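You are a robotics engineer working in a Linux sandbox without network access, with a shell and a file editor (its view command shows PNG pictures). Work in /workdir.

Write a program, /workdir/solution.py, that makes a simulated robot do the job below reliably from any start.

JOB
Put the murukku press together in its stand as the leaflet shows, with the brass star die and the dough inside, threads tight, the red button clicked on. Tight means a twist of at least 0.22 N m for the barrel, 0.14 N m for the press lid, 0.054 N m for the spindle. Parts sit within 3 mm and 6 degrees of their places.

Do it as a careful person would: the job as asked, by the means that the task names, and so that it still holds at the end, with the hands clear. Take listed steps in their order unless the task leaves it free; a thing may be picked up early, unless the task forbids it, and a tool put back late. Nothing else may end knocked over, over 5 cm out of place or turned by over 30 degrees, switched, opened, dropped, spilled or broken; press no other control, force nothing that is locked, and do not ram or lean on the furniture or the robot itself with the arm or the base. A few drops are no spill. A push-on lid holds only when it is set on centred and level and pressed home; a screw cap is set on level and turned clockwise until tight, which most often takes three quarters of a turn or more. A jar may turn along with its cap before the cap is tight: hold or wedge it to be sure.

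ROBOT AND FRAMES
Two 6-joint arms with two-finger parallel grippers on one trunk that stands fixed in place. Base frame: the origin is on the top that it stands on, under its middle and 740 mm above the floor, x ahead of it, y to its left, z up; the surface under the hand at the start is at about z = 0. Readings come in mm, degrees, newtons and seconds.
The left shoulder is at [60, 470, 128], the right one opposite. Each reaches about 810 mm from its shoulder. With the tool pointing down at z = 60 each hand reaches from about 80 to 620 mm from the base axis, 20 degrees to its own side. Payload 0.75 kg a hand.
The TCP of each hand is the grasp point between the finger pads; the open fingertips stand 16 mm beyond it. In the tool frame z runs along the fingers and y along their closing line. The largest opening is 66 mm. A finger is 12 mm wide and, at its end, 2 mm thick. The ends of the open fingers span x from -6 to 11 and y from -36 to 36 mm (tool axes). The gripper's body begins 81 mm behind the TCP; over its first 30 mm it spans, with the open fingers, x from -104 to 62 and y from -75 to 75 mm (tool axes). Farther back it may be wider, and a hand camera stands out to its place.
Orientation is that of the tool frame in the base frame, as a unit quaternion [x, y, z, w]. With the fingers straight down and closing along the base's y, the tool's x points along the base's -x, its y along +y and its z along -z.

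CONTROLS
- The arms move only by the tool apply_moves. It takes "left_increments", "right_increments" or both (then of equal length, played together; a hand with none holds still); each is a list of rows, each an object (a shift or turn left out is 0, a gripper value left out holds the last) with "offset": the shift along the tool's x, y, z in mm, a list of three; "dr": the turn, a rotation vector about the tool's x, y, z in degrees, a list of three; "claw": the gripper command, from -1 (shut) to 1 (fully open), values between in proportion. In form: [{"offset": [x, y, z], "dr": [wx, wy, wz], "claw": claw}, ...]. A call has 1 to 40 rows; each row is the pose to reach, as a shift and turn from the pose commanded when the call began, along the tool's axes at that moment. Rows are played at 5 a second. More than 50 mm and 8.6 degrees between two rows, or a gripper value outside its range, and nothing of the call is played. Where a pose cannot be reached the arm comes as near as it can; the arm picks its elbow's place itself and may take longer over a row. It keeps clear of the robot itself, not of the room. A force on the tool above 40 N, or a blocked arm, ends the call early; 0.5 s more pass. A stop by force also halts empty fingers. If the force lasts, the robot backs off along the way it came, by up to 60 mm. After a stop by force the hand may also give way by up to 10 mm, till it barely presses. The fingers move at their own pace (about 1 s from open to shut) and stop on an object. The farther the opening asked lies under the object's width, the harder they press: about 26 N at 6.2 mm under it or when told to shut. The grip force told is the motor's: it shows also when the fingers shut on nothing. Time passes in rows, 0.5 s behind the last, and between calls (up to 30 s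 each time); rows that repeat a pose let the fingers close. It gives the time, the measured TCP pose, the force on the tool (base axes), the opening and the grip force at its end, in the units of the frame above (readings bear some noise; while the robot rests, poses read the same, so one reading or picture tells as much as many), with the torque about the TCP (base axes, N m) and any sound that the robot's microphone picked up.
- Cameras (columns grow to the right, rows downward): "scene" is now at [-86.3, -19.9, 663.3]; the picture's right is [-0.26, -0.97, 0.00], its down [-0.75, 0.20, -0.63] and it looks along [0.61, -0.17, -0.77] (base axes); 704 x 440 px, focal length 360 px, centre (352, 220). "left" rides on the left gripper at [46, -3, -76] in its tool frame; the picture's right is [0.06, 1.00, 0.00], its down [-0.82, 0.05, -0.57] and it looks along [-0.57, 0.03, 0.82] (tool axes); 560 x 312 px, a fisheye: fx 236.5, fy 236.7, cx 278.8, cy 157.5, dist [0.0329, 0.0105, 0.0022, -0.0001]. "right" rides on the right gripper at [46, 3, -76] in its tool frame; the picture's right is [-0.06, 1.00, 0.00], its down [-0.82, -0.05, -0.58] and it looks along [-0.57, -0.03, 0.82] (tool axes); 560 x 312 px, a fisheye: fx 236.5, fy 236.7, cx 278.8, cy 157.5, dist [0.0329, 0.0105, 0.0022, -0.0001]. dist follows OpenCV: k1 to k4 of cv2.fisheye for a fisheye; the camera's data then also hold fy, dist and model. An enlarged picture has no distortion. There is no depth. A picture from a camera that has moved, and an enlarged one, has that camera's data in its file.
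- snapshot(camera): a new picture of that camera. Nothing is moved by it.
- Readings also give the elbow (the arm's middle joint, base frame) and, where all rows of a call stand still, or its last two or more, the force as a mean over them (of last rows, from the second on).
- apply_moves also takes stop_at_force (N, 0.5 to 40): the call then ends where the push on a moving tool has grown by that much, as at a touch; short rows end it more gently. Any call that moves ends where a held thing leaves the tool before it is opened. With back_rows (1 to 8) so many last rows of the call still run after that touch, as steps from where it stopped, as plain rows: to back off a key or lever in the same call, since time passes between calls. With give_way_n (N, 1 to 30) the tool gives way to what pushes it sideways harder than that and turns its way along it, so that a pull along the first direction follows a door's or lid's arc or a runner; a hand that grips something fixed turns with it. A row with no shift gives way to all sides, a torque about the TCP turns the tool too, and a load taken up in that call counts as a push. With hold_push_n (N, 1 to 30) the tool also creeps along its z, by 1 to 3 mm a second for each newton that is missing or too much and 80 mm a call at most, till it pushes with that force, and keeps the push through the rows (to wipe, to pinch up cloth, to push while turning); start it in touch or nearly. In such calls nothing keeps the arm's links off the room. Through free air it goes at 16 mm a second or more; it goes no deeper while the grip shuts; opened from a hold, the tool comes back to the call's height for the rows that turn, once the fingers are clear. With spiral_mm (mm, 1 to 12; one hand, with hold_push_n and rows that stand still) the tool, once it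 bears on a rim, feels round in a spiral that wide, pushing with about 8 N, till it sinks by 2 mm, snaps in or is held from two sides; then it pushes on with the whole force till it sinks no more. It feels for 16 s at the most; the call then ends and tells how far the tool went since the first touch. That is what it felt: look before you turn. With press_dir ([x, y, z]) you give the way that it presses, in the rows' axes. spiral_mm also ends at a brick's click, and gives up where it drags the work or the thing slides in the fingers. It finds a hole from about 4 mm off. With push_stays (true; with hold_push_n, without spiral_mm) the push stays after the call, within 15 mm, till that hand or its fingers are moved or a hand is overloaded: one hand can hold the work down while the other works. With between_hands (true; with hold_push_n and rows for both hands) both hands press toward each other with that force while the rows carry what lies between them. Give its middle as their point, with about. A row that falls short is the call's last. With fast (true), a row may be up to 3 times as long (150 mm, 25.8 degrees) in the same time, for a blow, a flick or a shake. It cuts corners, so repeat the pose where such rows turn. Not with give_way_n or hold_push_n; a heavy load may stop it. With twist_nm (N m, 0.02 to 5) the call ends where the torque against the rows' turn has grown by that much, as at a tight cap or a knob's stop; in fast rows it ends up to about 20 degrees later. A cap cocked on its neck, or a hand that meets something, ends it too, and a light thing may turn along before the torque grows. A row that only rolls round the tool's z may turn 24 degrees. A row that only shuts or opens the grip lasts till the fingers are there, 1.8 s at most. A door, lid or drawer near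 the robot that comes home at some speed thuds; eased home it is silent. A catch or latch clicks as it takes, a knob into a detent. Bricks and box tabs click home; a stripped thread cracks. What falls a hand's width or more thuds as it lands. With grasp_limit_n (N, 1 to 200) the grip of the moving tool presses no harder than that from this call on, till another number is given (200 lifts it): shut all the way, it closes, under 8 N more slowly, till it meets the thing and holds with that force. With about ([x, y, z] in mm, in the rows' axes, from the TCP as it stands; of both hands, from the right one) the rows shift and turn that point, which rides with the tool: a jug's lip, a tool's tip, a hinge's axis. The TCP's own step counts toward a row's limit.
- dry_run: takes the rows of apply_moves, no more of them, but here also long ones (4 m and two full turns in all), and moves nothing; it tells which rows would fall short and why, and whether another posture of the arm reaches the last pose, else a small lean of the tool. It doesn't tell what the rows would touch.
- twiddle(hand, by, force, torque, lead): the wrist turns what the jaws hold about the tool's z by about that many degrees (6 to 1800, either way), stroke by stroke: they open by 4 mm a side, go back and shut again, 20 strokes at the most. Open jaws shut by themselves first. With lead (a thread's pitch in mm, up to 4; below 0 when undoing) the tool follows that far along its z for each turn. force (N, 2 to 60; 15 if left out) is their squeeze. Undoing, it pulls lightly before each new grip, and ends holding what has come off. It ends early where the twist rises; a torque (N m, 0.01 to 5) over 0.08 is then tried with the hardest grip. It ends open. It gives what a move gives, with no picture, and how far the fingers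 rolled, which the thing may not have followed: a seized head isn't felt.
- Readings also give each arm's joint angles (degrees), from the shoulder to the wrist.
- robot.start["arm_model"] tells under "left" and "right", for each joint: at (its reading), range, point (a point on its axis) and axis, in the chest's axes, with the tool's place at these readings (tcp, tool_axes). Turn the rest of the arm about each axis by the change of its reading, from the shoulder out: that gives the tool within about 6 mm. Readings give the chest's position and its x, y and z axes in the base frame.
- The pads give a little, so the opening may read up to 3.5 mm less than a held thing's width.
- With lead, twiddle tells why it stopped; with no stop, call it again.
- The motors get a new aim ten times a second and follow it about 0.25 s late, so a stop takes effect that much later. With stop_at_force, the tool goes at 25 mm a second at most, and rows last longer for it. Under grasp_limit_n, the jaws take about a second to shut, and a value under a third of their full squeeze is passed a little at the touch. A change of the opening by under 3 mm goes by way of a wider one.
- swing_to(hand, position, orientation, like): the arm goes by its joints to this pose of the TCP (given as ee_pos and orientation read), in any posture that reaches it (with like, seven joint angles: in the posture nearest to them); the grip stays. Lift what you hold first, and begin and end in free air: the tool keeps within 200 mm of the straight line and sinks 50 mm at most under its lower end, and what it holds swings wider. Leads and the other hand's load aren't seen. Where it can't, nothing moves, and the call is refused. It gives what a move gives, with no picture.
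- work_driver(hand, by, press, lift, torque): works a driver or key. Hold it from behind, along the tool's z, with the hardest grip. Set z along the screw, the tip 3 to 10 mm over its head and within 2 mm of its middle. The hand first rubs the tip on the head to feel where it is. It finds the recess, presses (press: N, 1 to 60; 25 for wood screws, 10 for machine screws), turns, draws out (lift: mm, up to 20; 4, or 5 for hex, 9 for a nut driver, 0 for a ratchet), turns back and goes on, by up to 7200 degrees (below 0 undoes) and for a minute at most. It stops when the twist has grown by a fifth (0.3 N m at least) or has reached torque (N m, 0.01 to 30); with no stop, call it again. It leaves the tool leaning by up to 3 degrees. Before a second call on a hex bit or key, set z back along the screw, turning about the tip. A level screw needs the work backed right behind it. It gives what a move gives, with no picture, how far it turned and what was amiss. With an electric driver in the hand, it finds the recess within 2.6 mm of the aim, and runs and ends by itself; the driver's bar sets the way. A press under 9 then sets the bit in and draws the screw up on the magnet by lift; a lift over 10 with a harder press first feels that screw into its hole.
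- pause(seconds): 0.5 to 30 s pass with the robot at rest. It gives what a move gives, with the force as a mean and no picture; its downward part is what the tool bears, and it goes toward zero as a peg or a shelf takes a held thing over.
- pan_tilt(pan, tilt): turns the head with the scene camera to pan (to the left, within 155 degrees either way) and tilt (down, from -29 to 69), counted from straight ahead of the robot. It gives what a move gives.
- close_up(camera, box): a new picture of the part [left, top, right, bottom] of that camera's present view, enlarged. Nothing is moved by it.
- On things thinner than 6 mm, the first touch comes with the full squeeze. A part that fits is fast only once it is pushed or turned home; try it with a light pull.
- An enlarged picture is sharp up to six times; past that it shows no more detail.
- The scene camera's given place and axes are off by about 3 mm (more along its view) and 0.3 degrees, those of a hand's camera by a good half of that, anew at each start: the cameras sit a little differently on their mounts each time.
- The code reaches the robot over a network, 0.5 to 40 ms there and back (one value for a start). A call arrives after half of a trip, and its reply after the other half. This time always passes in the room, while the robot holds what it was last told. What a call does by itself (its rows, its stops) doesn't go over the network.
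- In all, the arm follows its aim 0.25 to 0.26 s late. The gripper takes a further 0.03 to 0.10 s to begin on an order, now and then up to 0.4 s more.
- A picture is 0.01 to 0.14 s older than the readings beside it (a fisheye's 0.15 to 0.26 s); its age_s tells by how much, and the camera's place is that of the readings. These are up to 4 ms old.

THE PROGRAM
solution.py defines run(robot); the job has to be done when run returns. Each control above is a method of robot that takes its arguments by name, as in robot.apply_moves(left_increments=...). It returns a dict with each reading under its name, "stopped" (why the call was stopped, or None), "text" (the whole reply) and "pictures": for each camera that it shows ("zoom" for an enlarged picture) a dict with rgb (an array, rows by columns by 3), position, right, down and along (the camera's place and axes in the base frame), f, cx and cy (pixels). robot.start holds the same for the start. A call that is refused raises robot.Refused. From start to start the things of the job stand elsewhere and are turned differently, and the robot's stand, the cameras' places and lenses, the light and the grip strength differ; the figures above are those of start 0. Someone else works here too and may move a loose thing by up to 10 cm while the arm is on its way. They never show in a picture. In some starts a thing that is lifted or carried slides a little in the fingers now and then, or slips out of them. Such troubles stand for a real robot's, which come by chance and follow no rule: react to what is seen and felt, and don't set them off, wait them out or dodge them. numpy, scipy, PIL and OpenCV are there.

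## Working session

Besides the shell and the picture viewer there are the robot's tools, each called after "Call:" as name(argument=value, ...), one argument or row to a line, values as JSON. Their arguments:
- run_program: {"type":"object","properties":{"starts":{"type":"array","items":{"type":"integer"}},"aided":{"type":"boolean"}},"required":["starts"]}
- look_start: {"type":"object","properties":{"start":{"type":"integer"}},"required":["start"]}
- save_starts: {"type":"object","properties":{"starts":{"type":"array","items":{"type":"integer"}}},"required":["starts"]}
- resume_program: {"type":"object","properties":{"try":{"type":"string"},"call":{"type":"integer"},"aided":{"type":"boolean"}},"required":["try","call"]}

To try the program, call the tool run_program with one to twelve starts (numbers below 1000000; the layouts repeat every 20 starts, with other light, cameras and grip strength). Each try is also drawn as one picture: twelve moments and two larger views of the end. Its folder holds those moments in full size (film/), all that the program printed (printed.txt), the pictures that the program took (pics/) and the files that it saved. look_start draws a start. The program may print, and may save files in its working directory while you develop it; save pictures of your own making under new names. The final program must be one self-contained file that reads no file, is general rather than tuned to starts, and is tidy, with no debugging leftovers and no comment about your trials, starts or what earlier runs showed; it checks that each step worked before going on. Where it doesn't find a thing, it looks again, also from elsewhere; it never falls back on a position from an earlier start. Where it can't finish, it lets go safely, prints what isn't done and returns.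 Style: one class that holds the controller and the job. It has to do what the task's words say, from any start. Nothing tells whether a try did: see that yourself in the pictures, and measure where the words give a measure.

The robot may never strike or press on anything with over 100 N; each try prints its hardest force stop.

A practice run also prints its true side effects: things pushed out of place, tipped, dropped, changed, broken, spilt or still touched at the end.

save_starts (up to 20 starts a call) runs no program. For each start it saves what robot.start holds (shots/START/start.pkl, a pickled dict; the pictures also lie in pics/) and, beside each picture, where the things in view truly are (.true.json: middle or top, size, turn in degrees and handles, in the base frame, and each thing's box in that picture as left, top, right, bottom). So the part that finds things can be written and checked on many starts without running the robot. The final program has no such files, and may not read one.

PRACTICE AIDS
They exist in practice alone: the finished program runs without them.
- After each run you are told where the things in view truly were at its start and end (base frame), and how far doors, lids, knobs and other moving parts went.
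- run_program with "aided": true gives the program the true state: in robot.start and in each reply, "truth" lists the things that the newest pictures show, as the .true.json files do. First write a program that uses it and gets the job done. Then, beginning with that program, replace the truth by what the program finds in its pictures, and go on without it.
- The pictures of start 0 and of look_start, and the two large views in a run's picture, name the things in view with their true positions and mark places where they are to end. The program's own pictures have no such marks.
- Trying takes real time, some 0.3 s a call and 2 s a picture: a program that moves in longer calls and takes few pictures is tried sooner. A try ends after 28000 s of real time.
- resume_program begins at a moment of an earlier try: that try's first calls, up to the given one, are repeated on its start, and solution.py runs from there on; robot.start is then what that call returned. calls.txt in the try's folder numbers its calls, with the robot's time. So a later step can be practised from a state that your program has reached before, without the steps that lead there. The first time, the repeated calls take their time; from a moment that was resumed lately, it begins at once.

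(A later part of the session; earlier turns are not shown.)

```bash
cd /workdir && sed -n 860,1290p press.py
```

```text
    def find_board(self, picture):
        """Fit the board and the stand, when they are not yet known, and the camera's true pose, which is returned."""
        camera, known = unknown(camera_pose(picture), (3, 3, 5), 0.3), "board" in self.things
        if known:
            board, stand = (unknown(self.things[name]) for name in ("board", "stand"))
        else:
            merit, pose = self.spot(picture, camera.pose, "stand", [0])
            if merit < 0.25:
                raise RuntimeError("the stand is not in sight")
            board = unknown(shift(*pose[:3, 3]), (8, 8, 0), (0, 0, 8))
            self.shake_down([picture], [camera], board, {"board": (SHAPES["board"], [board])}, [])
            stand = unknown(board.prior @ turn(2, yaw_of(board.pose) + 30), (6, 6, 0), (0, 0, 1.5))
        bodies = {name: (SHAPES[name], [board, shift(*offset)]) for name, offset in FITTINGS.items()}
        bodies.update(board=(SHAPES["board"], [board]), stand=(SHAPES["stand"], [stand]))
        screens = [(*bodies["leaflet"], 8.0)]
        marks = {name: body for name, body in bodies.items() if name != "leaflet"}
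        if fit_edges([picture], [camera], marks, screens, (10, 8, 6, 4, 3, 2, 1.5, 1.5))["board"][0] < 0.5:
            raise RuntimeError("the board is not in sight")
        if not known:
            self.things = {name: product(chain) for name, (_, chain) in bodies.items()}
            self.things["spindle"] = self.things["holder"]
            self.things["star die"] = self.things["pedestal"] @ shift(0, 0, 12)
        return camera.pose

    def find_parts(self, picture, camera, names=None):
        """Look for loose parts: where they were last seen, then all over, the plainest first.

        One that is out of sight keeps its last known pose.
        """
        missing = list(names or (name for name in STEPS if name not in self.built))
        before = {name: self.things.pop(name) for name in missing if name in self.things}
        for name, pose in before.items():
            merit, pose = self.refined(picture, camera, name, pose, self.free_pixels(picture, camera))
            if merit > 0.4:
                self.things[name] = pose
                missing.remove(name)
        for toppled, least in ((False, 0.7), (True, 0.3)):
            found = {}
            while missing:
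                for name in missing:
                    if name not in found:
                        found[name] = self.spot(picture, camera, name, (0, *STEPS[name].toppled) if toppled else (0,))
                best = max(missing, key=lambda name: found[name][0])
                if found[best][0] < least:
                    break
                self.things[best] = found[best][1]
                missing.remove(best)
                found = {name: (merit, pose) for name, (merit, pose) in found.items()
                         if pose is None or apart(pose, self.things[best])[0] > 150}
        self.things.update({name: before[name] for name in missing if name in before})

    def search(self, name):
        """Look for a part from the head, then in its place in the press, then from each hand."""
        if name in self.taken_from:
            self.things[name] = self.taken_from.pop(name)
        self.survey()
        if name not in self.things:
            self.things[name] = self.rest(name)
            self.view(self.nearer_hand(), self.things[name], STEPS[name].hover)
            self.sighted(self.nearer_hand(), name, 3)
        for hand, (y, heading) in itertools.product(SIDE, ((250, 45), (400, 0), (120, 90))):
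            if name not in self.things:
                self.clear_for(hand)
                self.travel(hand, shift(300, -y * SIDE[hand], 200) @ pointing(heading * SIDE[hand], 0))
                self.look(hand)
                self.find_parts(self.seen, self.pose(hand) @ self.arms[hand].mount, [name])
        if name not in self.things:
            raise RuntimeError(f"the {name} is not in sight")

    def view(self, hand, pose, height):
        """Take a hand to where its camera looks steeply down on a place from well over that height."""
        outward = np.degrees(np.arctan2(*(pose[:3, 3] - shoulder(hand))[1::-1]))
        self.clear_for(hand)
        self.travel(hand, self.leaned(hand, shift(*pose[:3, 3] + (height + 55) * UP) @ pointing(outward, -10), PINCH))

    def sighted(self, hand, name, loose):
        """Whether a look shows the part about where it is thought to be; if not, that thought is given up."""
        try:
            self.look(hand, name, loose)
        except RuntimeError:
            return False
        return True

    def look_round(self, hand, name, pose):
        """Look for a part near a pose at which the hand's camera has just missed it."""
        camera = self.pose(hand) @ self.arms[hand].mount
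        around = pose[:3, 3] + list(itertools.product((-70, 70), (-70, 70), (0, 30)))
        self.find_parts(self.close_picture(hand, camera, around), camera, [name])
        self.dead_ends.append((name, pose))

    def ground(self, points):
        """The height of what lies fixed under each point."""
        heights = np.zeros(len(points))
        for name in ("board", "mat", "pedestal", "stand"):
            if name in self.things:
                local = carry(inv(self.things[name]), points) * [1, 1, 0]
                for solid in SHAPES[name]:
                    low, high = solid.corners[:, 2].min(), solid.corners[:, 2].max()
                    over = inside([SimpleNamespace(**{**vars(solid), "hole": False})], local + (low + high) / 2 * UP)
                    heights[over] = self.things[name][2, 3] + (low if solid.hole else high)
        return heights if "board" in self.things else heights + BOARD_TOP

    def resting(self, picture, camera, name, attitude, pixel):
        """The pose of a part that rests in that attitude with the middle of its colour seen at the pixel."""
        middle, body = carry(attitude, CORES[name].mean(0)), carry(attitude, np.vstack([SKINS[name], CORES[name]]))
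        z = middle[2] - body[:, 2].min() + BOARD_TOP
        for _ in range(3):
            foot = at_height(picture, camera, pixel, z) - middle
            z += (self.ground(body + foot) - (body + foot)[:, 2]).max()
        return shift(*at_height(picture, camera, pixel, z) - middle) @ attitude

    def free_pixels(self, picture, camera):
        """Where a picture is not taken up by things that are already known."""
        free = np.ones(picture["rgb"].shape[:2], np.uint8)
        for name, pose in self.things.items():
            for solid in SHAPES[name] if name not in ("board", "mat", "pedestal", "stand") else ():
                corners = carry(pose, solid.corners)
                if not solid.hole and (carry(inv(camera), corners)[:, 2] > 20).all():
                    outline = np.clip(outline_of(picture, camera, corners), -1e4, 1e4).astype(np.int32)
                    cv2.fillConvexPoly(free, outline, 0)
        return cv2.erode(free, np.ones((5, 5), np.uint8))

    def spot(self, picture, camera, name, tilts):
        """How well a part is met where it fits the picture best, tipped by one of the tilts, and its pose there."""
        free, size = self.free_pixels(picture, camera), np.ptp(CORES[name], axis=0).max()
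        patches = (tint(picture, COLOURS[name]) * free > 0.5).astype(np.uint8)
        patches = cv2.morphologyEx(patches, cv2.MORPH_OPEN, np.ones((3, 3)))
        _, _, boxes, centres = cv2.connectedComponentsWithStats(patches)
        found = {tilt: [] for tilt in tilts}
        for (left, top, width, height, area), centre in zip(boxes[1:], centres[1:]):
            place = at_height(picture, camera, centre, BOARD_TOP)
            scale = picture["f"] / np.linalg.norm(place - camera[:3, 3])
            if area < 0.04 * (size * scale) ** 2 or max(width, height) > 250 * scale or not 0 < place[0] < 750:
                continue
            pace = max(3, int(size * scale / 20))
            moves = np.mgrid[left - 2 * pace:left + width + 2 * pace:pace, top - 2 * pace:top + height + 2 * pace:pace]
            moves = moves.reshape(2, -1).T - centre
            for tilt in tilts:
                for attitude in attitudes(name, tilt):
                    pose = self.resting(picture, camera, name, attitude, centre)
                    merit = slide_over(picture, camera, name, pose, moves, free)
                    found[tilt].append((merit.max(), attitude, centre + moves[merit.argmax()]))
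        fits = [self.refined(picture, camera, name, self.resting(picture, camera, name, attitude, pixel), free)
                for tilt in tilts for _, attitude, pixel in sorted(found[tilt], key=lambda one: -one[0])[:4]]
        return max(fits, key=lambda one: one[0], default=(0.0, None))

    def refined(self, picture, camera, name, pose, free):
        """A part's pose fitted to the picture, with its merit; unlikely poses and dead ends count less."""
        middle, upright = CORES[name].mean(0), tilt_of(pose) < 3
        link = unknown(pose @ shift(*middle), *(((4, 4, 0.1), (0, 0, 8)) if upright else (3, 8)))
        bodies = {name: (SHAPES[name], [link, shift(*-middle)])}
        screens = [(SHAPES[other], [place], 1.0) for other, place in self.things.items() if other != "board"]
        met, _ = fit_edges([picture], [camera], bodies, screens, (4, 3, 2, 2, 1.5, 1))[name]
        pose = product(bodies[name][1])
        refuted = sum(other == name and np.abs(carry(place, middle) - carry(pose, middle)).max() < 12
                      and place[:3, 2] @ pose[:3, 2] > 0.97 for other, place in self.dead_ends)
        merit = met * slide_over(picture, camera, name, pose, np.zeros((1, 2)), free)[0]
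        return merit * (1 if upright else 0.85 if tilt_of(pose) < 105 else 0.55) * 0.6 ** refuted, pose

    # ------------------------------------------------------------ looking with a hand

    def wide_picture(self, camera):
        return dict(self.robot.snapshot(camera=camera)["pictures"][camera])

    def close_picture(self, camera, pose, points):
        """An enlarged picture round the points from a camera that stands at pose."""
        lens = self.lenses[camera]
        height, width = lens["rgb"].shape[:2]
        pixels = np.clip(project(lens, pose, points), 0, [width, height])
        middle = (pixels.min(0) + pixels.max(0)) / 2
        half = np.maximum((pixels.max(0) - pixels.min(0)) / 2 + 0.03 * lens["f"], 0.1 * lens["f"])
        frame = np.r_[np.maximum(middle - half, 0), np.minimum(middle + half, [width, height])]
        return dict(self.robot.close_up(camera=camera, box=[int(v) for v in frame])["pictures"]["zoom"])

    def calibrate_mount(self, hand):
        """Find how the camera sits on the hand from the outline of its own fingers."""
        arm = self.arms[hand]
        outline = finger_outline(arm.opening)
        picture = self.close_picture(hand, arm.mount, np.array([[3, -45, 10], [3, 45, 10], [-20, 0, -20.0]]))
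        edges = visible_edges(picture, arm.mount, outline, np.eye(4))
        found = best_move([(picture, [edges])], arm.mount, np.eye(4), leeway(2.5, 0))
        mount = unknown(arm.mount, 2.0, 0.2)
        mount.pose = inv(found) @ arm.mount
        met, _ = fit_edges([picture], [mount], {"fingers": (outline, [])}, [], (2, 1.5, 1, 1, 0.6, 0.6))["fingers"]
        if met > 0.6:
            arm.mount = mount.pose
        return met > 0.6

    def look(self, hand, focus=None, loose=0.0, wide=True, slid=0.6):
        """Find the hand's true pose, that of the focus and that of the held part from the hand's camera.

        The focus may be loose mm off its known place, the held part slid mm off its known grip.
        """
        self.calm(hand)
        arm, tool = self.arms[hand], self.belief(hand)
        eye = [tool, arm.mount]
        bodies = {name: (SHAPES[name], self.loose_pose(name, loose if name == focus else None))
                  for name in self.things if name != "leaflet"}
        screens = [(SHAPES["leaflet"], [self.things["leaflet"]], 8.0), (fingers(arm.opening), [tool], 1.2)]
        load = [(SHAPES[arm.held], [tool, arm.grip], 1.0 + slid)] if arm.held else []
        pictures = []
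        if wide:
            pictures.append(self.wide_picture(hand))
            self.shake_down(pictures, eye, tool, bodies, screens + load)
            fit_edges(pictures, eye, bodies, screens + load, (4, 3, 2, 2))
        if focus:
            subject = carry(self.things[focus], self.telling_points(focus))
            if arm.held:
                subject = np.vstack([subject, carry(tool.pose @ arm.grip, self.telling_points(arm.held, True))])
            pictures.append(self.close_picture(hand, product(eye), subject))
        press = [(*body, 0.0) for name, body in bodies.items() if name in self.built]
        if arm.held:
            held = self.fit_grip(hand, pictures[-1], tool, screens + press, slid)
            load = [(*held[arm.held], 1.0)]
        if focus and loose:
            self.shake_down(pictures[-1:], eye, bodies[focus][1][0], {focus: bodies[focus]}, screens + load + press)
        elif focus:
            self.shake_down(pictures, eye, tool, bodies, screens + load)
        if arm.held:
            bodies.update(held)
        met = fit_edges(pictures, eye, bodies, screens, (2, 1.5, 1.2, 1, 0.8, 0.6, 0.6))
        self.seen = pictures[-1]
        if focus in STEPS and focus not in self.built and met[focus][0] < STEPS[focus].match:
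            del self.things[focus]
            raise RuntimeError(f"the {focus} is not where it was")
        if focus in self.built and met[focus][0] < 0.4 and met[focus][1] > 100:
            raise RuntimeError(f"the {focus} is not seen in its place")
        if arm.held and met[arm.held][0] < 0.5:
            raise RuntimeError(f"the {arm.held} has shifted in the fingers")
        self.learn(hand, tool)
        if focus and loose:
            self.things[focus] = product(bodies[focus][1])
        if arm.held:
            arm.grip = product(held[arm.held][1][1:])

    def fit_grip(self, hand, picture, tool, screens, slid):
        """The held part as a body to be fitted; a wider slide counts only where it meets the picture clearly better."""
        arm, best = self.arms[hand], (-1.0, None)
        for mm in (slid, 3.0, 8.0):
            pinch = unknown(shift(*PINCH), (mm, 0.4, mm), 0.5 + mm * np.array([1, 2, 1]))
            chain = [tool.pose, pinch, shift(*-PINCH) @ arm.grip]
            eye, body = [tool.pose @ arm.mount], {arm.held: (SHAPES[arm.held], chain)}
            self.shake_down([picture], eye, pinch, body, screens)
            met, _ = fit_edges([picture], eye, body, screens, (1.5, 1, 0.6))[arm.held]
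            if met > best[0] + 0.15:
                best = met, {arm.held: (SHAPES[arm.held], [tool, *chain[1:]])}
            if best[0] > 0.75:
                break
        return best[1]

    @staticmethod
    def shake_down(pictures, eye, link, bodies, screens):
        """Search one unknown link, in the eye's chain or in the bodies', over all its leeway."""
        camera, poses = product(eye), {name: product(chain) for name, (_, chain) in bodies.items()}
        blinds = [(shape, product(chain), margin) for shape, chain, margin in screens]
        views = [(picture, [visible_edges(picture, camera, shape, poses[name], blinds + [
            (bodies[other][0], poses[other], -0.15) for other in bodies if other != name], spacing=7.0)
            for name, (shape, _) in bodies.items()]) for picture in pictures]
        chain = eye if link is eye[0] else next(iter(bodies.values()))[1]
        frame = product(chain[:[id(one) for one in chain].index(id(link)) + 1])
        move = best_move(views, camera, frame, 1.3 * link.spread)
        link.pose = link.pose @ inv(frame) @ (inv(move) if chain is eye else move) @ frame

    def loose_pose(self, name, loose):
        """A thing's pose as a chain to be fitted; without loose it serves as a landmark."""
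        pose, middle = self.things[name], SKINS[name].mean(0) * [0, 0, 1]
        if loose:
            spin = 2 * loose if name in ("cup", "crank") else 0
            return [unknown(pose @ shift(*middle), loose, (1.5 * loose, 1.5 * loose, spin)), shift(*-middle)]
        if loose == 0 or name in self.built:
            return [unknown(pose, 0.2, (0.1, 0.1, 0.5))]
        if tilt_of(pose) > 1:
            return [unknown(pose, 1.5, 3)]
        return [unknown(pose, (1, 1, 0.1), (0, 0, 0.2 if name == "board" else 2))]

    @staticmethod
    def telling_points(name, held=False):
        """The part of a thing that a close look should take in."""
        points = SKINS[name]
        if name == "stand":
            return points[points[:, 2] > 20]
        if name == "crank":
            return points[points[:, 0] < 30] if held else points
        return points if held else points[points[:, 2] > points[:, 2].max() - 40]

    def find_flats(self, hand):
        """Find how the spindle's hexagon is turned, in the picture just taken or else from another side."""
        for _ in range(4):
            shape, spin = SHAPES["spindle"], unknown(np.eye(4), 0.2, (0, 0, 18))
            spindle, tool = self.things["spindle"], self.pose(hand)
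            eye, bodies = [tool @ self.arms[hand].mount], {"flats": (shape[3:5], [spindle, spin])}
            screens = [(shape[5:], [spindle], 0.3), (fingers(self.arms[hand].opening), [tool], 1.2)]
            self.shake_down([self.seen], eye, spin, bodies, screens)
            if fit_edges([self.seen], eye, bodies, screens, (0.6, 0.4, 0.4, 0.3))["flats"][0] > 0.8:
                self.things["spindle"] = spindle @ turn(2, yaw_of(spin.pose))
                return
            self.roll(hand, 25)
            self.look(hand, "spindle")
        raise RuntimeError("the spindle's hexagon is not seen")

    # ------------------------------------------------------------ planning

    def strain(self, hand, pose):
        """What a pose costs the arm; infinite where it is out of reach."""
        joints = self.reading(hand, pose)
        room = np.minimum(joints - JOINT_LOW, JOINT_HIGH - joints)
        if room.min() < 0:
            return np.inf
        return np.maximum(1 - room / [10, 10, 15, 80, 10, 50], 0).sum() + (joints[3] / 60) ** 2 + (joints[5] / 150) ** 2

    def floor(self, points):
        """The height of the board or the table under each point, erring on the high side."""
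        if "board" not in self.things:
            return np.full(len(points), BOARD_TOP)
        return BOARD_TOP * inside(SHAPES["board"], carry(inv(self.things["board"]), points) * [1, 1, 0] - UP, 6.0)

    def obstacles(self, but=None):
        """Points all over the things that stand in the way."""
        return np.vstack([np.zeros((0, 3))] + [carry(pose, SKINS[name]) for name, pose in self.things.items()
                                               if name not in ("board", "mat", but)])

    def clearance(self, hand, pose, opening, points, load=None):
        """Roughly the gap in mm from the hand, with its forearm and its load, to the points and the floor."""
        forearm = link_frames(hand, joints_for(hand, pose))[3]
        parts = [(solid, pose) for solid in fingers(round(opening)) + PALM] + [(FOREARM, forearm)]
        if load:
            parts.append((WRAPS[load[0]], pose @ load[1]))
        gap = 30.0
        for k, (solid, frame) in enumerate(parts):
            corners = carry(frame, solid.corners)
            near = points[((points > corners.min(0) - 30) & (points < corners.max(0) + 30)).all(1)]
            if len(near):
                gap = min(gap, (carry(inv(frame), near) @ solid.planes[:, :3].T + solid.planes[:, 3]).max(1).min())
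            if corners[:, 2].min() < BOARD_TOP + 35:
                height = (corners[:, 2] - self.floor(corners)).min()
                gap = min(gap, 4 * height + 10 if k < 2 else height - 3)
        return gap

    def raised(self, hand, pose, z):
        """The pose lifted to at least z, and drawn in as far as the reach demands."""
        pose = shift(0, 0, max(z - pose[2, 3], 0)) @ pose
        inward = shoulder(hand) - (pose[:3, 3] - 200 * pose[:3, 2])
        inward = shift(*(5 * inward[:2] / np.linalg.norm(inward[:2])))
        for _ in range(60):
            joints = self.reading(hand, pose)
            if joints[2] > JOINT_LOW[2] and joints[4] < JOINT_HIGH[4]:
                break
            pose = inward @ pose
        return pose

    def leaned(self, hand, pose, point):
        """The pose leaned away from the shoulder about a point of the tool, as far as the reach demands."""
        pivot = carry(pose, point)
        outward = np.degrees(np.arctan2(*(pivot - shoulder(hand))[1::-1]))
        nudge = shift(*pivot) @ turn(2, outward) @ turn(1, -0.5) @ turn(2, -outward) @ shift(*-pivot)
        for _ in range(60):
            if self.reading(hand, pose)[2] > JOINT_LOW[2] - 4:
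                break
            pose = nudge @ pose
        return pose

    def travel(self, hand, goal, opening=None):
        """Go to the goal on the lowest arc that clears everything."""
        arm, start, points = self.arms[hand], self.pose(hand), self.obstacles()
        load = (arm.held, arm.grip) if arm.held else None
        width, best = max(arm.opening, opening or 0), (-np.inf, None)
        for z in np.arange(min(start[2, 3], goal[2, 3], 390), 400, 25):
            ends = [joints_for(hand, self.raised(hand, pose, z)) for pose in (start, goal)]
            count = 2 + int(np.abs(ends[1] - ends[0]) @ LEVER / 45)
            arc = [tool_pose(hand, joints) for joints in np.linspace(*ends, count)]
            gap = min(self.clearance(hand, pose, width, points, load) for pose in arc)
            if gap > best[0] + 1:
                best = gap, arc
            if gap >= 20:
                break
        self.move(hand, *best[1], goal, opening=opening)

    def cheapest(self, hand, name, choices, opening, sweep=0.0):
        """Of (tool pose, part pose) choices for gripping or releasing, the cheapest: its cost and its index.

        The arm has to be able to turn the part by sweep degrees to either side.
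        """
        others = self.obstacles(but=name)
        strains = [self.strain(hand, tool) for tool, _ in choices]
        best = np.inf, None
        for k in np.argsort(strains):
            if strains[k] >= best[0]:
                break
            tool, place = choices[k]
            backed, points = tool @ shift(0, 0, -45), np.vstack([others, carry(place, SKINS[name])])
            swept = [place @ shift(0, 0, 35) @ turn(2, angle) @ inv(place) @ tool for angle in (-sweep, sweep) if angle]
            cost = max(self.strain(hand, pose) for pose in (tool, backed, shift(0, 0, 25) @ tool, *swept))
            if cost < best[0]:
                way_in = [self.raised(hand, backed, z) for z in np.arange(backed[2, 3] + 40, points[:, 2].max(), 40)]
                gap = min(self.clearance(hand, pose, opening, points) for pose in (tool, backed, *way_in))
                if gap > 1:
                    best = min(best, (cost + 3 * max(1 - gap / 12, 0), k), key=lambda one: one[0])
        return best

    def plan_carry(self, name, source, places, grasp, pitches):
        """The cheapest way for one hand to take a part from source to one of the places."""
        best, opening = SimpleNamespace(cost=np.inf), self.gape(grasp.width)
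        tips = np.vstack([finger.corners[:4] for finger in fingers(round(opening))])
        spare = min(3.0, grasp.site[2, 3] / 3)
        families = [[side] for side in grasp.sides] if len(grasp.sides) < 3 or grasp.site[0, 3] else [grasp.sides]
        for pitch, hand in itertools.product(sorted(pitches, key=lambda pitch: abs(pitch - 10)), SIDE):
            slant = (abs(pitch - 10) / 25) ** 2
            for sides in families:
                if slant >= best.cost:
                    break
                tools = [source @ grasp.site @ pointing(side, pitch) @ shift(*-PINCH) for side in sides]
                lows = [(carry(tool, tips)[:, 2] - self.floor(carry(tool, tips))).min() for tool in tools]
                tools = [shift(0, 0, np.clip(spare - low, 0, 7)) @ tool for tool, low in zip(tools, lows)]
                taking, k = self.cheapest(hand, name, [(tool, source) for tool in tools], opening)
                if slant + taking < best.cost:
                    grip = inv(tools[k]) @ source
                    setting, k = self.cheapest(hand, name, [(place @ inv(grip), place) for place in places],
                                               opening - 8, FIRST_TURN / 2 * (name == "spindle"))
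                    if slant + taking + setting < best.cost:
                        best = SimpleNamespace(cost=slant + taking + setting, hand=hand, grip=grip, place=places[k],
                                               width=grasp.width)
        return best

    @staticmethod
    def gape(width):
        return min(width + 22, 66)

    def rest(self, name):
        """Where a part lies when it has been put in, before it is screwed down."""
        frame = self.things["stand"] @ shift(0, 0, STEPS[name].rest)
```

```bash
cd /workdir && sed -n 1290,1715p press.py
```

```text
        frame = self.things["stand"] @ shift(0, 0, STEPS[name].rest)
        return frame @ turn(2, yaw_of(inv(frame) @ self.things["spindle"])) if name == "crank" else frame

    def places_aside(self, name):
        """Poses for a part on a free patch of the board, as near to both arms as there is one."""
        if name == "spindle":
            return [self.things["holder"] @ shift(0, 0, 28) @ turn(2, yaw) for yaw in ANY]
        points = np.vstack([self.obstacles(but=name), carry(self.things["mat"], SKINS["mat"])])
        spots = carry(self.things["board"], np.mgrid[-160:100:20, -300:300:20, 0:1].reshape(3, -1).T)
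        room = np.array([np.linalg.norm((points - spot)[:, :2], axis=1).min() for spot in spots])
        room[self.ground(spots) > BOARD_TOP + 1] = 0
        far = np.max([np.linalg.norm(spots - shoulder(hand), axis=1) for hand in SIDE], axis=0)
        spot = spots[np.argmin(far + 8 * np.maximum(75 - room, 0))]
        centre = shift(-32 if name == "crank" else 0)
        return [shift(*spot) @ turn(2, yaw) @ centre for yaw in ANY]

    def foot_inward(self, pose):
        """The barrel's ends look alike; when it lies, the one that is nearer to the stand is tried as its foot."""
        return min(pose, pose @ shift(0, 0, 95) @ turn(0, 180), key=lambda one: apart(one, self.things["stand"])[0])

    def plan_bringing(self, name):
        """The plan that takes a part to its place; where that is awkward, one that first stands it up elsewhere."""
        if name == "barrel" and tilt_of(self.things[name]) > 45:
            self.things[name], self.guessed = self.foot_inward(self.things[name]), True
        how, source = STEPS[name], self.things[name]
        places = [self.rest(name) @ shift(0, 0, how.hover) @ turn(2, yaw) for yaw in how.turns]
        pitches = range(0, how.steepest + 1, 10)
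        plan = self.plan_carry(name, source, places, how.grasp, pitches)
        if plan.cost > 7:
            aside = self.places_aside(name)
            if name == "crank":
                costs = [self.plan_carry(name, place, places, how.grasp, pitches).cost for place in aside[::2]]
                aside = [place for place, cost in zip(aside[::2], costs) if cost <= min(costs) + 1.5]
            relays = [self.plan_carry(name, source, aside, grasp, range(-60, 61, 10))
                      for grasp in (how.righting, how.grasp) if grasp]
            relay = min(relays, key=lambda one: one.cost)
            if relay.cost < np.inf and (plan.cost == np.inf or apart(source, relay.place)[0] > 80):
                return relay, False
        if plan.cost == np.inf:
            self.dead_ends.append((name, self.things.pop(name)))
            raise RuntimeError(f"there is no way to grip the {name}")
        return plan, True

    # ------------------------------------------------------------ handling

    def park(self, hand):
        arm = self.arms[hand]
        if not arm.parked:
            self.travel(hand, shift(300, -480 * SIDE[hand], 240) @ pointing(0, 10), opening=None if arm.held else 66)
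            arm.parked = True

    def clear_for(self, hand):
        self.park(next(other for other in SIDE if other != hand))

    def nearer_hand(self):
        return min(SIDE, key=lambda hand: np.linalg.norm(self.things["stand"][:3, 3] - shoulder(hand)))

    def take(self, name, plan):
        """Pick a part up, going by sight."""
        hand, arm, was = plan.hand, self.arms[plan.hand], self.things[name]
        site = carry(inv(plan.grip), PINCH)

        def grasp(back):
            change = self.things[name] @ inv(was)
            tool = (change if tilt_of(change) > 6 else turn(2, yaw_of(change))) @ was @ inv(plan.grip)
            return shift(*carry(self.things[name], site) - carry(tool, PINCH)) @ tool @ shift(0, 0, -back)

        between_fingers = carry(plan.grip, SKINS[name])
        depth = PINCH[2] - between_fingers[np.abs(between_fingers[:, 0] - PINCH[0]) < 25, 2].min()
        self.clear_for(hand)
        self.travel(hand, grasp(depth + 45), opening=self.gape(plan.width))
        if not self.sighted(hand, name, 3):
            self.look_round(hand, name, was)
            raise RuntimeError(f"the {name} is not where it was")
        if self.clearance(hand, grasp(0), arm.opening, self.obstacles(but=name)) < -2:
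            raise RuntimeError(f"the {name} needs another grip")
        self.move(hand, grasp(depth + 14), speed=15)
        self.look(hand, name, loose=1.5 * (tilt_of(was) > 3), wide=False)
        for _ in range(5):
            self.move(hand, grasp(0), speed=8)
            self.look(hand, name, wide=False)
            if np.abs(carry(inv(self.pose(hand)) @ grasp(0), PINCH) - PINCH).max() < 1.6:
                break
        if depth < 0:
            self.bear(hand, 2)
        self.jaws(hand, 0, grasp_limit_n=STEPS[name].squeeze)
        if not -4.5 < arm.opening - plan.width < 2.5:
            raise RuntimeError(f"the fingers missed the {name}")
        self.taken_from[name] = self.things.pop(name)
        arm.held, arm.width, arm.grip = name, arm.opening, inv(self.pose(hand)) @ self.taken_from[name]
        arm.grip = shift(0, -carry(arm.grip, site)[1], 0) @ arm.grip
        self.move(hand, self.leaned(hand, shift(0, 0, 35) @ self.pose(hand), PINCH), speed=12)

    def bring(self, hand, place, onto):
        """Carry the held part to a little over a place, and see how it lies in the fingers."""
        tool = place @ inv(self.arms[hand].grip)
        self.travel(hand, self.raised(hand, tool, tool[2, 3] + 22))
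        self.look(hand, onto, slid=2)

    def held_miss(self, hand, onto, goal):
        """How far the held part's foot is seen to lie beside and above the goal."""
        self.look(hand, onto, wide=onto is None)
        miss = (self.pose(hand) @ self.arms[hand].grip - goal)[:3, 3]
        return np.hypot(*miss[:2]), miss[2]

    def aim(self, hand, onto, goal, within=1.2, tries=3):
        """Bring the held part to the goal by sight; tells whether it got there."""
        arm = self.arms[hand]
        for _ in range(tries):
            self.move(hand, goal @ inv(arm.grip), speed=8)
            self.settle(hand, goal @ inv(arm.grip), arm.grip[:3, 3], within=0.7 * within, tries=5)
            beside, above = self.held_miss(hand, onto, goal)
            if beside < within and abs(above) < 2.5:
                return True
        return False

    def feed(self, hand, onto, place, hover, down, sunk, within=2.0):
        """Lower the held part into an opening, and try again from above while it lands on the rim."""
        arm = self.arms[hand]
        for _ in range(16):
            self.aim(hand, onto, shift(0, 0, hover) @ place, tries=2)
            self.move(hand, shift(0, 0, down) @ place @ inv(arm.grip), speed=max(3, (hover - down) / 6), touch=True)
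            if down < 5:
                self.bear(hand, 2)
            beside, above = self.held_miss(hand, onto, place)
            if arm.held in self.fast or (above < sunk and beside < within):
                return
        raise RuntimeError(f"the {arm.held} does not go into the {onto}")

    def let_go(self, hand, lands=None):
        """Open the fingers and draw back; a held part is taken to land at that height."""
        arm = self.arms[hand]
        if (np.abs(arm.slack) > MOST_SLACK + 0.05).any():
            self.bear(hand, 0)
        if arm.held:
            pose = self.things[arm.held] = self.pose(hand) @ arm.grip
            pose[2, 3] = pose[2, 3] if lands is None else lands
            del self.taken_from[arm.held]
        arm.held = None
        self.jaws(hand, min(arm.opening + 15, 66))
        self.move(hand, self.leaned(hand, self.pose(hand) @ shift(0, 0, -45), PINCH), speed=12)

    def set_aside(self, hand, place=None):
        """Stand the held part up on the board, or in its holder."""
        arm = self.arms[hand]
        name = arm.held
        if place is None:
            places = self.places_aside(name)
            _, k = self.cheapest(hand, name, [(place @ inv(arm.grip), place) for place in places], arm.opening + 14)
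            place = places[k or 0]
        if name == "spindle":
            self.bring(hand, place, "holder")
            self.feed(hand, "holder", shift(0, 0, -28) @ place, 28, 10, 18, 3.0)
        else:
            self.bring(hand, place, None)
            self.move(hand, shift(0, 0, 5) @ place @ inv(arm.grip), speed=8)
            self.look(hand)
            self.move(hand, shift(0, 0, -2) @ place @ inv(arm.grip), speed=3, touch=True)
            self.bear(hand, 2)
        self.let_go(hand, BOARD_TOP if name == "spindle" else place[2, 3])
        self.look(hand, name, loose=3)

    def turn_barrel_over(self):
        """Take the barrel out and lay it down with its top toward the stand, so that this end is tried next."""
        lying = [place @ shift(0, 47.5, 24) @ turn(0, 90) for place in self.places_aside("barrel")[::2]]
        places = [place @ turn(2, spin) for place in lying for spin in ANY
                  if (place - self.things["stand"])[:3, 3] @ place[:3, 2] < -80]
        plan = self.plan_carry("barrel", self.things["barrel"], places, STEPS["barrel"].righting, range(-60, 61, 10))
        if plan.cost == np.inf:
            raise RuntimeError("there is no way to turn the barrel over")
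        self.take("barrel", plan)
        self.set_aside(plan.hand, plan.place)

    # ------------------------------------------------------------ the steps

    def put_in(self, name):
        """Carry a part to its place in the press and leave it there; returns the hand that did."""
        how = STEPS[name]
        for _ in range(3):
            plan, direct = self.plan_bringing(name)
            self.take(name, plan)
            if direct:
                break
            self.set_aside(plan.hand, plan.place)
        else:
            raise RuntimeError(f"the {name} does not get within reach")
        hand, place = plan.hand, shift(0, 0, -how.hover) @ plan.place
        self.bring(hand, plan.place, how.onto)
        if name == "spindle":
            place = self.thread_start(hand, place)
        if name == "star die":
            self.hold_over_cup(hand, plan.place)
        else:
            self.feed(hand, how.onto, place, how.hover, how.down, how.sunk, 3.5 if name in ("dough", "piston") else 2.0)
        if name == "spindle":
            self.start_thread(hand, place)
        elif name == "crank":
            self.seat_crank(hand, place)
        elif name == "button":
            self.click_button(hand, place)
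        self.let_go(hand, place[2, 3])
        return hand

    def hold_over_cup(self, hand, place):
        """Hold the die in the middle of the cup's mouth, with the fingertips just clear of the rim."""
        arm = self.arms[hand]
        tips = carry(place @ inv(arm.grip), fingers(arm.opening)[0].corners[:4])[:, 2].min()
        rim = self.things["cup"][2, 3] + 24
        if not self.aim(hand, "cup", shift(0, 0, max(rim + 2 - tips, -3)) @ place, 1.0, 8):
            raise RuntimeError("the die does not come to lie over the cup")

    def thread_start(self, hand, place):
        """The spindle's place, turned back so that the first turn from there lies best within the arm's reach."""
        def elbow(start):
            return min(self.reading(hand, start @ turn(2, -angle) @ inv(self.arms[hand].grip))[2]
                       for angle in (0, FIRST_TURN))

        return max((place @ turn(2, FIRST_TURN / 2 + more) for more in range(-16, 17, 4)), key=elbow)

    def start_thread(self, hand, place):
        """Turn the spindle in, bearing down on it, so that it stands by itself."""
        arm = self.arms[hand]
        now = self.pose(hand) @ arm.grip
        foot = shift(*place[:2, 3], now[2, 3])
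        steps = [self.reading(hand, foot @ turn(2, yaw_of(now) - angle) @ inv(arm.grip))
                 for angle in np.linspace(0, FIRST_TURN, 30)]
        self.fast.add("spindle")
        self.play(hand, [self.leaning(hand, joints, 2) for joints in steps[:1] + [
            joints for joints in steps if joints[2] > JOINT_LOW[2] - 4]], touch=True)
        self.bear(hand, 2)

    def seat_crank(self, hand, place):
        """Let the crank sink slowly onto the spindle's hexagon, circling and rocking a little, and push it home."""
        arm = self.arms[hand]
        for tried in range(16):
            self.aim(hand, "spindle", shift(0, 0, 15) @ place, 1.0, 2)
            radius, rock = 0.7 + 0.2 * (tried % 4), 3 + 2 * (tried // 4)
            goals = [shift(radius * np.cos(k), radius * np.sin(k), 14 - k / 6) @ place
                     @ turn(2, rock * np.sin(0.37 * k)) for k in range(36)]
            self.play(hand, [self.reading(hand, goal @ inv(arm.grip)) for goal in goals], touch=True)
            self.bear(hand, 2)
            beside, above = self.held_miss(hand, "spindle", place)
            if beside < 3 and above < 9.5:
                self.move(hand, place @ inv(arm.grip), speed=3, touch=True)
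                for force in (3, 5, 7):
                    self.bear(hand, force)
                    if self.held_miss(hand, "spindle", place)[1] < 2:
                        return
        raise RuntimeError("the crank does not go onto the hexagon")

    def click_button(self, hand, place):
        """Press the button down on its pin till it clicks."""
        for force in (3, 5, 7, 9, 11, 13, 15):
            if "button" in self.fast:
                return
            self.bear(hand, force)
        if self.held_miss(hand, "spindle", place)[1] > 1.5:
            raise RuntimeError("the button does not click on")

    def over(self, hand, name, roll, back=0.0):
        """The tool's pose for turning a threaded part, upright as far as the reach allows."""
        how = THREADS[name]
        point = self.things[name][:3, 3] + (how.height + back) * UP
        outward = np.degrees(np.arctan2(*(point - shoulder(hand))[1::-1]))
        tool = shift(*point) @ pointing(outward, 0) @ shift(0, 0, -how.depth)
        return self.leaned(hand, tool, how.depth * UP) @ turn(2, roll)

    def screw(self, name):
        """Screw a part down stroke by stroke till it is tight; returns the hand that did."""
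        how, hand = THREADS[name], self.nearer_hand()
        clear = SKINS[name][:, 2].max() - how.height - how.depth + 32
        self.things[name] = self.seat(name)
        self.clear_for(hand)
        self.travel(hand, self.over(hand, name, 0, clear), opening=how.opening)
        self.look(hand, name)
        self.move(hand, self.over(hand, name, 0, clear / 2), speed=10)
        self.look(hand, name, wide=False)
        self.move(hand, self.over(hand, name, 0), speed=8)
        twists = [0.0]
        for _ in range(int(1.5 * how.travel / how.pitch) + 6):
            self.roll(hand, -150 - self.rolled(hand))
            for _ in range(4):
                self.look(hand, name, wide=False)
                if self.settle(hand, self.over(hand, name, -150), how.depth * UP, 1.6, 3.0, 0):
                    break
                self.settle(hand, self.over(hand, name, -150), how.depth * UP, 0.9, 2.5, 4)
            self.jaws(hand, 0, grasp_limit_n=200)
            self.fast.add(name)
            twists.append(self.stroke(hand, name, twists[-1] > RUN_HOME))
            self.jaws(hand, how.opening)
            slips = min(sum(twist > RUN_HOME for twist in twists[:-1]), 3)
            tight = twists[-1] > how.tight - 0.02 * slips
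            if tight:
                self.turned[name] = 360 * how.travel / how.pitch
            self.things[name] = self.seat(name)
            if tight:
                break
        self.move(hand, self.over(hand, name, self.rolled(hand), clear), speed=10)
        self.roll(hand, -self.rolled(hand))
        if not tight:
            self.turned[name] = 0.0
            self.things[name] = self.seat(name) @ shift(0, 0, -how.travel / 2)
            if self.sighted(hand, name, 4):
                sunk = -self.miss(name)[2]
                if sunk < 2 or (name == "barrel" and self.guessed):
                    self.fast.discard(name)
                else:
                    self.turned[name] = 360 * sunk / how.pitch
            raise RuntimeError(f"the {name} does not get tight")
        return hand

    def stroke(self, hand, name, home):
        """Turn the gripped part on till it runs home, then add twist by small steps; returns the most twist read.

        The steps end where the hand wanders, as it does when the fingers slip round.
        """
        how, arm, start, twist = THREADS[name], self.arms[hand], self.rolled(hand), 0.0
        if arm.opening < 10:
            raise RuntimeError(f"the fingers missed the {name}")
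        if home or self.roll(hand, 140 - start, 8.0, twist_nm=how.stop):
            before = self.pose(hand)
            for _ in range(20):
                self.send(hand, [{"dr": [0, 0, 0.8]}] * 3)
                twist = max(twist, -tool_pose(hand, arm.joints)[:3, 2] @ self.reply[hand + "_torque"])
                if twist > how.tight or np.hypot(*(self.pose(hand) - before)[:2, 3]) > 3:
                    break
        self.turned[name] += self.rolled(hand) - start
        return twist

    def miss(self, name):
        """How far the middle of a part, as last seen, lies off its place in the press."""
        middle = SKINS[name].mean(0) * [0, 0, 1]
        return carry(self.things[name], middle) - carry(self.seat(name), middle)

    def sits(self, name):
        miss = self.miss(name)
        return np.hypot(*miss[:2]) < 3.5 and -8 < miss[2] < 3.5 and tilt_of(self.things[name]) < STEPS[name].lean

    def seat(self, name):
        """Where a part should be by now, going by how far it has been screwed down."""
        how = THREADS.get(name)
        return self.rest(name) @ shift(0, 0, -min(how.pitch * self.turned[name] / 360, how.travel) if how else 0)

    def seated(self, name):
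        """The pose of a part in its place, turned as it was last seen."""
        return self.seat(name) @ turn(2, yaw_of(inv(self.seat(name)) @ self.things[name]))

    def check(self, hand, name):
        """See that a part sits in its place, at need with a second look from farther off."""
        expected = self.seated(name)
        for again in (False, True):
            self.things[name] = expected
            if again:
                self.move(hand, self.leaned(hand, shift(0, 0, 25) @ self.pose(hand) @ shift(-20), PINCH), speed=12)
            if self.sighted(hand, name, 2) and self.sits(name):
                return
        raise RuntimeError(f"the {name} does not sit right")

    def fit(self, name):
        """Do the leaflet's step for one part."""
        if name not in self.things:
            self.search(name)
        if np.hypot(*self.miss(name)[:2]) > 25:
            self.fast.discard(name)
            self.turned[name] = 0.0
        if name not in self.fast and not self.sits(name):
            self.check(self.put_in(name), name)
        if name == "barrel" and self.guessed and name not in self.fast and self.miss(name)[2] < -3.5:
            self.turn_barrel_over()
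            raise RuntimeError("the barrel was upside down")
        if name in THREADS:
            hand = self.screw(name)
            self.check(hand, name)
        self.things[name] = self.seated(name)
        if name == "spindle":
            self.find_flats(hand)
        self.built.append(name)

    def recover(self):
        """After a trouble, put down what is still held and get the hands clear."""
        for hand, arm in self.arms.items():
            if arm.held and arm.held not in self.fast:
                self.move(hand, self.leaned(hand, shift(0, 0, 30) @ self.pose(hand), PINCH), speed=10)
                self.set_aside(hand)
            elif not arm.parked:
                self.let_go(hand)

    def attempt(self, action, *arguments):
        """Do something, over again after each trouble; tells whether it got done."""
            try:
                if tried:
                    self.recover()
                action(*arguments)
                return True
            except (RuntimeError, ValueError, LookupError, self.robot.Refused) as trouble:
                print(trouble)
        return False

    def prepare(self):
        for hand in SIDE:
            self.park(hand)
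            self.calibrate_mount(hand)
        self.survey()
        for hand in SIDE:
            self.look(hand)

    def finish(self):
        self.recover()
        for hand in SIDE:
            self.park(hand)

    def run(self):
        if self.attempt(self.prepare):
            for name in STEPS:
                if not self.attempt(self.fit, name):
                    break
        self.attempt(self.finish)
        left = [name for name in STEPS if name not in self.built]
        print("Not done: " + ", ".join(left) if left else "The press is put together.")


def run(robot):
    PressAssembler(robot).run()
```

```bash
cd /workdir && ls runs | tail -14; ls runs/026_start107; for d in runs/026_*; do echo == $d; cat $d/printed.txt; done; cat dev/sol_dev.py; sed -n 1,200p dev/hooks.py
```

```text
025_start54
025_start60
025_start80
026_start100
026_start101
026_start102
026_start103
026_start104
026_start105
026_start106
026_start107
026_start108
026_start109
026_start110
calls.txt
film
film.png
pics
printed.txt
solution.py
== runs/026_start100
the piston has slipped
the right arm was stopped in row 1 (right hand): the force on the tool passed its limit at 51 N (the readings are from after the stop); the commanded pose is now the measured one
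The press is put together.
== runs/026_start101
The press is put together.
== runs/026_start102
The press is put together.
== runs/026_start103
The press is put together.
== runs/026_start104
The press is put together.
== runs/026_start105
The press is put together.
== runs/026_start106
The press is put together.
== runs/026_start107
the cup is not where it was
The press is put together.
== runs/026_start108
The press is put together.
== runs/026_start109
The press is put together.
== runs/026_start110
The press is put together.
import sys; sys.path.insert(0,'/workdir/dev')
from hooks import *
def run(robot):
    Dev(robot).run()
"""development helpers: overlays, logging, truth"""
import sys,time,pickle,json; sys.path.insert(0,'/workdir')
import numpy as np, cv2, press
from press import *
from PIL import Image
np.set_printoptions(precision=1,suppress=True,linewidth=200)
NAME={'die cup':'cup','dough roll':'dough','press crank':'crank','press lid':'lid','end button':'button','iron stand':'stand','press board':'board'}
def overlay(picture,eye,bodies,screens):
    cam=product(eye);img=picture['rgb'].copy();poses={n:product(c) for n,(s,c) in bodies.items()}
    for k,(n,(s,c)) in enumerate(bodies.items()):
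        oth=[(bodies[o][0],poses[o],-.15) for o in bodies if o!=n]+[(a,product(b),m) for a,b,m in screens]
        P,D=visible_edges(picture,cam,s,poses[n],oth,spacing=6)
        for u in project(picture,cam,P):cv2.circle(img,(int(u[0]*16),int(u[1]*16)),12,(0,255,255) if len(c)>1 else (255,0,255),-1,cv2.LINE_AA,4)
    return img
STATE={'n':0,'save':True,'last':None}
_fit=press.fit_edges
def fit_logged(pictures,eye,bodies,screens,reaches):
    out=_fit(pictures,eye,bodies,screens,reaches);STATE['last']=(pictures,eye,bodies,screens);STATE['met']=out;return out
press.fit_edges=fit_logged
def dump(tag=''):
    pictures,eye,bodies,screens=STATE['last'];STATE['n']+=1
    for k,p in enumerate(pictures):
        Image.fromarray(overlay(p,eye,bodies,screens)).save(f"v{STATE['n']:03d}{'abc'[k]}.jpg",quality=92)
    pickle.dump(([{a:b for a,b in p.items() if isinstance(a,str) and a not in('smooth','colours','tints')} for p in pictures],product(eye),{n:product(c) for n,(s,c) in bodies.items()},[(s,product(c),m) for s,c,m in screens]),open(f"v{STATE['n']:03d}.pkl",'wb'))
    return STATE['n']
def things_from_truth(tr):
    out={}
    for t in tr:
        n=NAME.get(t['name'],t['name']);P=shift(t['centre'][0],t['centre'][1],t['foot_top_z'][0])@turn(2,t['yaw'])
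        if n=='crank':P=P@shift(-31.8)
        if n=='leaflet':P=shift(t['centre'][0],t['centre'][1],12)
        if n=='board':
            P=shift(t['centre'][0]-65,t['centre'][1],12);out['mat']=P@shift(-100,-150);out['holder']=P@shift(20,-250);out['leaflet']=P@shift(233,200)
        out[n]=P
    return out
def fmt(P): return f"[{P[0,3]:.1f} {P[1,3]:.1f} {P[2,3]:.1f}] tilt {np.degrees(P[0,2]):.1f},{np.degrees(P[1,2]):.1f} yaw {yaw_of(P):.0f}"
def sheet(ims,cols,name='tmp/a.png',scale=1):
    ims=[np.array(Image.open(i).convert('RGB')) if isinstance(i,str) else i for i in ims]
    h=max(i.shape[0] for i in ims);w=max(i.shape[1] for i in ims);W=np.zeros((h*-(-len(ims)//cols),w*cols,3),np.uint8)
    for k,i in enumerate(ims):W[k//cols*h:k//cols*h+i.shape[0],k%cols*w:k%cols*w+i.shape[1]]=i
    if scale!=1:W=cv2.resize(W,None,fx=scale,fy=scale,interpolation=cv2.INTER_AREA)
    Image.fromarray(W).save('/workdir/'+name)

import os
LOOKS=sys.stdout
if '/workdir'!=os.getcwd():sys.stdout=open('log.txt','w',buffering=1);LOOKS=open('looks.txt','w')
class GiveUp(BaseException):pass
MOTION=[]
class Counter:
    def __init__(s,robot):s.r=robot;s.n=0;s.start=robot.start;s.Refused=robot.Refused;s.truth={t['name']:t for t in robot.start.get('truth',[])};s.log=open('replies.txt','w')
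    def __getattr__(s,k):
        f=getattr(s.r,k)
        def g(**kw):
            s.n+=1;r=f(**kw)
            for t in r.get('truth') or []:s.truth[t['name']]=t
            if k in('apply_moves','pause'):MOTION.append((s.n,k,kw,{a:b for a,b in r.items() if a not in('pictures','truth','text')},'short' in r['text'],dict(STATE.get('play') or {})));STATE['play']=None
            if k not in('snapshot','close_up'):print(s.n,k,{a:(len(b) if 'incr' in a else b) for a,b in kw.items()},r['text'],file=s.log,flush=True)
            return r
        return g
import re as _re
START=int((_re.findall(r'start(\d+)',os.getcwd()) or [-1])[0])
DROPS={46:['star die','piston'],48:['cup','crank'],49:['lid','button'],52:['dough','spindle']}.get(START,[])
LIMIT=[12,2100];LENIENT=["dough","star die","piston"]
RNAME={v:k for k,v in NAME.items()}
import traceback
class Dev(PressAssembler):
    """logs what the job does"""
    def __init__(self,robot):
        super().__init__(Counter(robot));print('start',START);self.t0=time.process_time()
    def true(self,n):
        t=self.robot.truth.get(RNAME.get(n,n));return f"T{t['centre'][:2]} z{t['foot_top_z']} y{t['yaw']:.0f} t{t['tilt']}" if t else ''
    def say(self,*a):print(f"c{self.robot.n} t{self.reply['time']:.0f} v{STATE['n']}",*a,flush=True)
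    def extra(self):
        t=self.reply['text'].split('\n');k=[i for i,l in enumerate(t) if l.startswith('head pan')]
        k=k[0] if k else len(t)
        return ' '.join([l[:70] for l in t[:k] if not l.startswith(('left_','right_','chest','time'))][1:]+[l[:70] for l in t[k+1:]])
    def brief(self,h,tag,*names):
        r=self.reply;arm=self.arms[h]
        self.say(tag,f"F{r[h+'_wrist_force']} Mz{r[h+'_torque'][2]} w{r[h+'_gripper_width']}",fmt(self.pose(h)@arm.grip) if arm.held else fmt(self.pose(h)@shift(*PINCH)@turn(1,180)),self.extra(),*[n+':'+self.true(n) for n in names])
    def look(self,hand,focus=None,*a,**k):
        H0=self.pose(hand);arm=self.arms[hand];held=arm.held
        try:return super().look(hand,focus,*a,**k)
        finally:
            H0=self.H0;H=self.pose(hand);met=STATE['met'];rest=[(m,c) for n,(m,c) in met.items() if n not in(focus,held)]
            print(f"v{dump()} c{self.robot.n} {hand[0]} {focus} dH {H[:3,3]-H0[:3,3]} {apart(H,H0)[1]:.1f}d",' '.join(f'{n}:{m:.2f}/{c}' for n,(m,c) in met.items() if n in(focus,held)),
              'rest %.2f'%(sum(m*c for m,c in rest)/(1+sum(c for m,c in rest))),('held '+fmt(H@arm.grip) if held else (fmt(self.things[focus]) if focus in self.things else '')),self.true(held or focus),self.calmed,file=LOOKS,flush=True)
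    def overview(self):
        p=super().overview();STATE['n']+=1;Image.fromarray(p['rgb']).save(f"v{STATE['n']:03d}s.jpg",quality=90);pickle.dump(p,open(f"v{STATE['n']:03d}s.pkl",'wb'));return p
    def survey(self,*a,**k):
        super().survey(*a,**k);self.say('survey',f'cpu {time.process_time()-self.t0:.0f}','stand',fmt(self.things['stand']),self.true('stand'),*[f"| {n} {fmt(self.things[n]) if tilt_of(self.things[n])>1 else self.things[n][:3,3].round()}" if n in self.things else f'| {n} NONE' for n in STEPS if n not in self.built])
    def plan_bringing(self,name,*a,**k):
        plan,direct=super().plan_bringing(name,*a,**k)
        self.say('PLAN',name,'direct' if direct else 'RELAY',f'{plan.cost:.2f}',plan.hand,joints_for(plan.hand,plan.place@inv(plan.grip)).round(),'pitch',round(180-tilt_of(plan.grip)));return plan,direct
    def take(self,name,plan):
        super().take(name,plan);self.brief(plan.hand,'took',name)
    def bring(self,hand,place,onto):
        arm=self.arms[hand]
        if arm.held in DROPS:
            DROPS.remove(arm.held);now=self.pose(hand);d=(place-now)[:3,3]*[1,1,0];d=d/np.linalg.norm(d)
            self.move(hand,self.raised(hand,shift(*(30*d+[0,0,60]))@now,0));w=arm.width;arm.width=0
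            self.move(hand,self.raised(hand,shift(*(80*d+[0,0,70]))@now,0),speed=25,opening=w+8);self.jaws(hand,0);arm.width=w;self.say('INJECTED DROP',arm.held,self.reply['text'][-60:])
        super().bring(hand,place,onto)
    def held_miss(self,hand,*a,**k):
        r=super().held_miss(hand,*a,**k);print('    miss %.1f %.1f'%r[:2],file=LOOKS);return r
    def feed(self,hand,*a,**k):
        try:super().feed(hand,*a,**k)
        finally:self.brief(hand,'fed',self.arms[hand].held)
    def play(self,hand,steps,opening=None,touch=False):
        a=self.arms[hand];STATE['play']=dict(steps=np.array(steps),touch=touch,slack=a.slack.copy(),held=a.held);super().play(hand,steps,opening,touch)
    def bear(self,hand,force):
        super().bear(hand,force)
        if self.arms[hand].held in('crank','button','spindle'):self.brief(hand,f'  bear {force}')
    def stroke(self,hand,name,home):
        n=self.robot.n;r=super().stroke(hand,name,home);self.brief(hand,f'  stroke {self.turned[name]:.0f} {r:.2f}/{self.robot.n-n}',name);return r
    def start_thread(self,hand,place):
        a=self.arms[hand].joints.round()
        try:super().start_thread(hand,place)
        finally:self.robot.snapshot(camera=hand);self.say('TWIST',a,self.arms[hand].joints.round(),self.true('spindle'))
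    def check(self,hand,name,*a,**k):
        try:super().check(hand,name,*a,**k)
        finally:self.say('CHECK',name,(self.miss(name),round(tilt_of(self.things[name]),1)) if name in self.things else None,self.true(name))
    def calm(self,hand):
        P=self.pose(hand);n=self.robot.n;super().calm(hand);self.calmed=f'calm{self.robot.n-n}:{apart(P,self.pose(hand))[0]:.1f}';self.H0=self.pose(hand)
    def aim(self,hand,onto,goal,*a,**k):
        print('   aim',file=LOOKS);return super().aim(hand,onto,goal,*a,**k)
    def fit(self,name):
        try:super().fit(name)
        except Exception as e:
            self.say('TROUBLE',repr(e)[:200],[f'{f.name}:{f.lineno}' for f in traceback.extract_tb(e.__traceback__) if 'press' in f.filename]);raise
    def find_flats(self,hand):
        try:super().find_flats(hand)
        finally:dump();self.say('FLATS','%.2f'%STATE['met'].get('flats',[0])[0],'%.1f'%(yaw_of(self.things['spindle'])%60),self.true('spindle'))
    def look_round(self,hand,name,pose):
        super().look_round(hand,name,pose);self.say('look_round',name,fmt(self.things[name]) if name in self.things else None,self.true(name))
    def attempt(self,action,*a):
        try:return super().attempt(action,*a)
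        except GiveUp:return False
    def recover(self):
        self.troubles=getattr(self,'troubles',0)+1
        if (self.troubles>LIMIT[0] or self.reply['time']>LIMIT[1]) and len(self.built)<10:raise GiveUp
        self.say('recover',[(a.held,a.opening) for a in self.arms.values()]);super().recover()
    def run(self):
        try:super().run()
        except BaseException:traceback.print_exc(file=sys.stdout);raise
        finally:pickle.dump(MOTION,open('motion.pkl','wb'));self.say('END cpu %.0f'%(time.process_time()-self.t0))
def wrap(d,p=360.):return (d+p/2)%p-p/2
```

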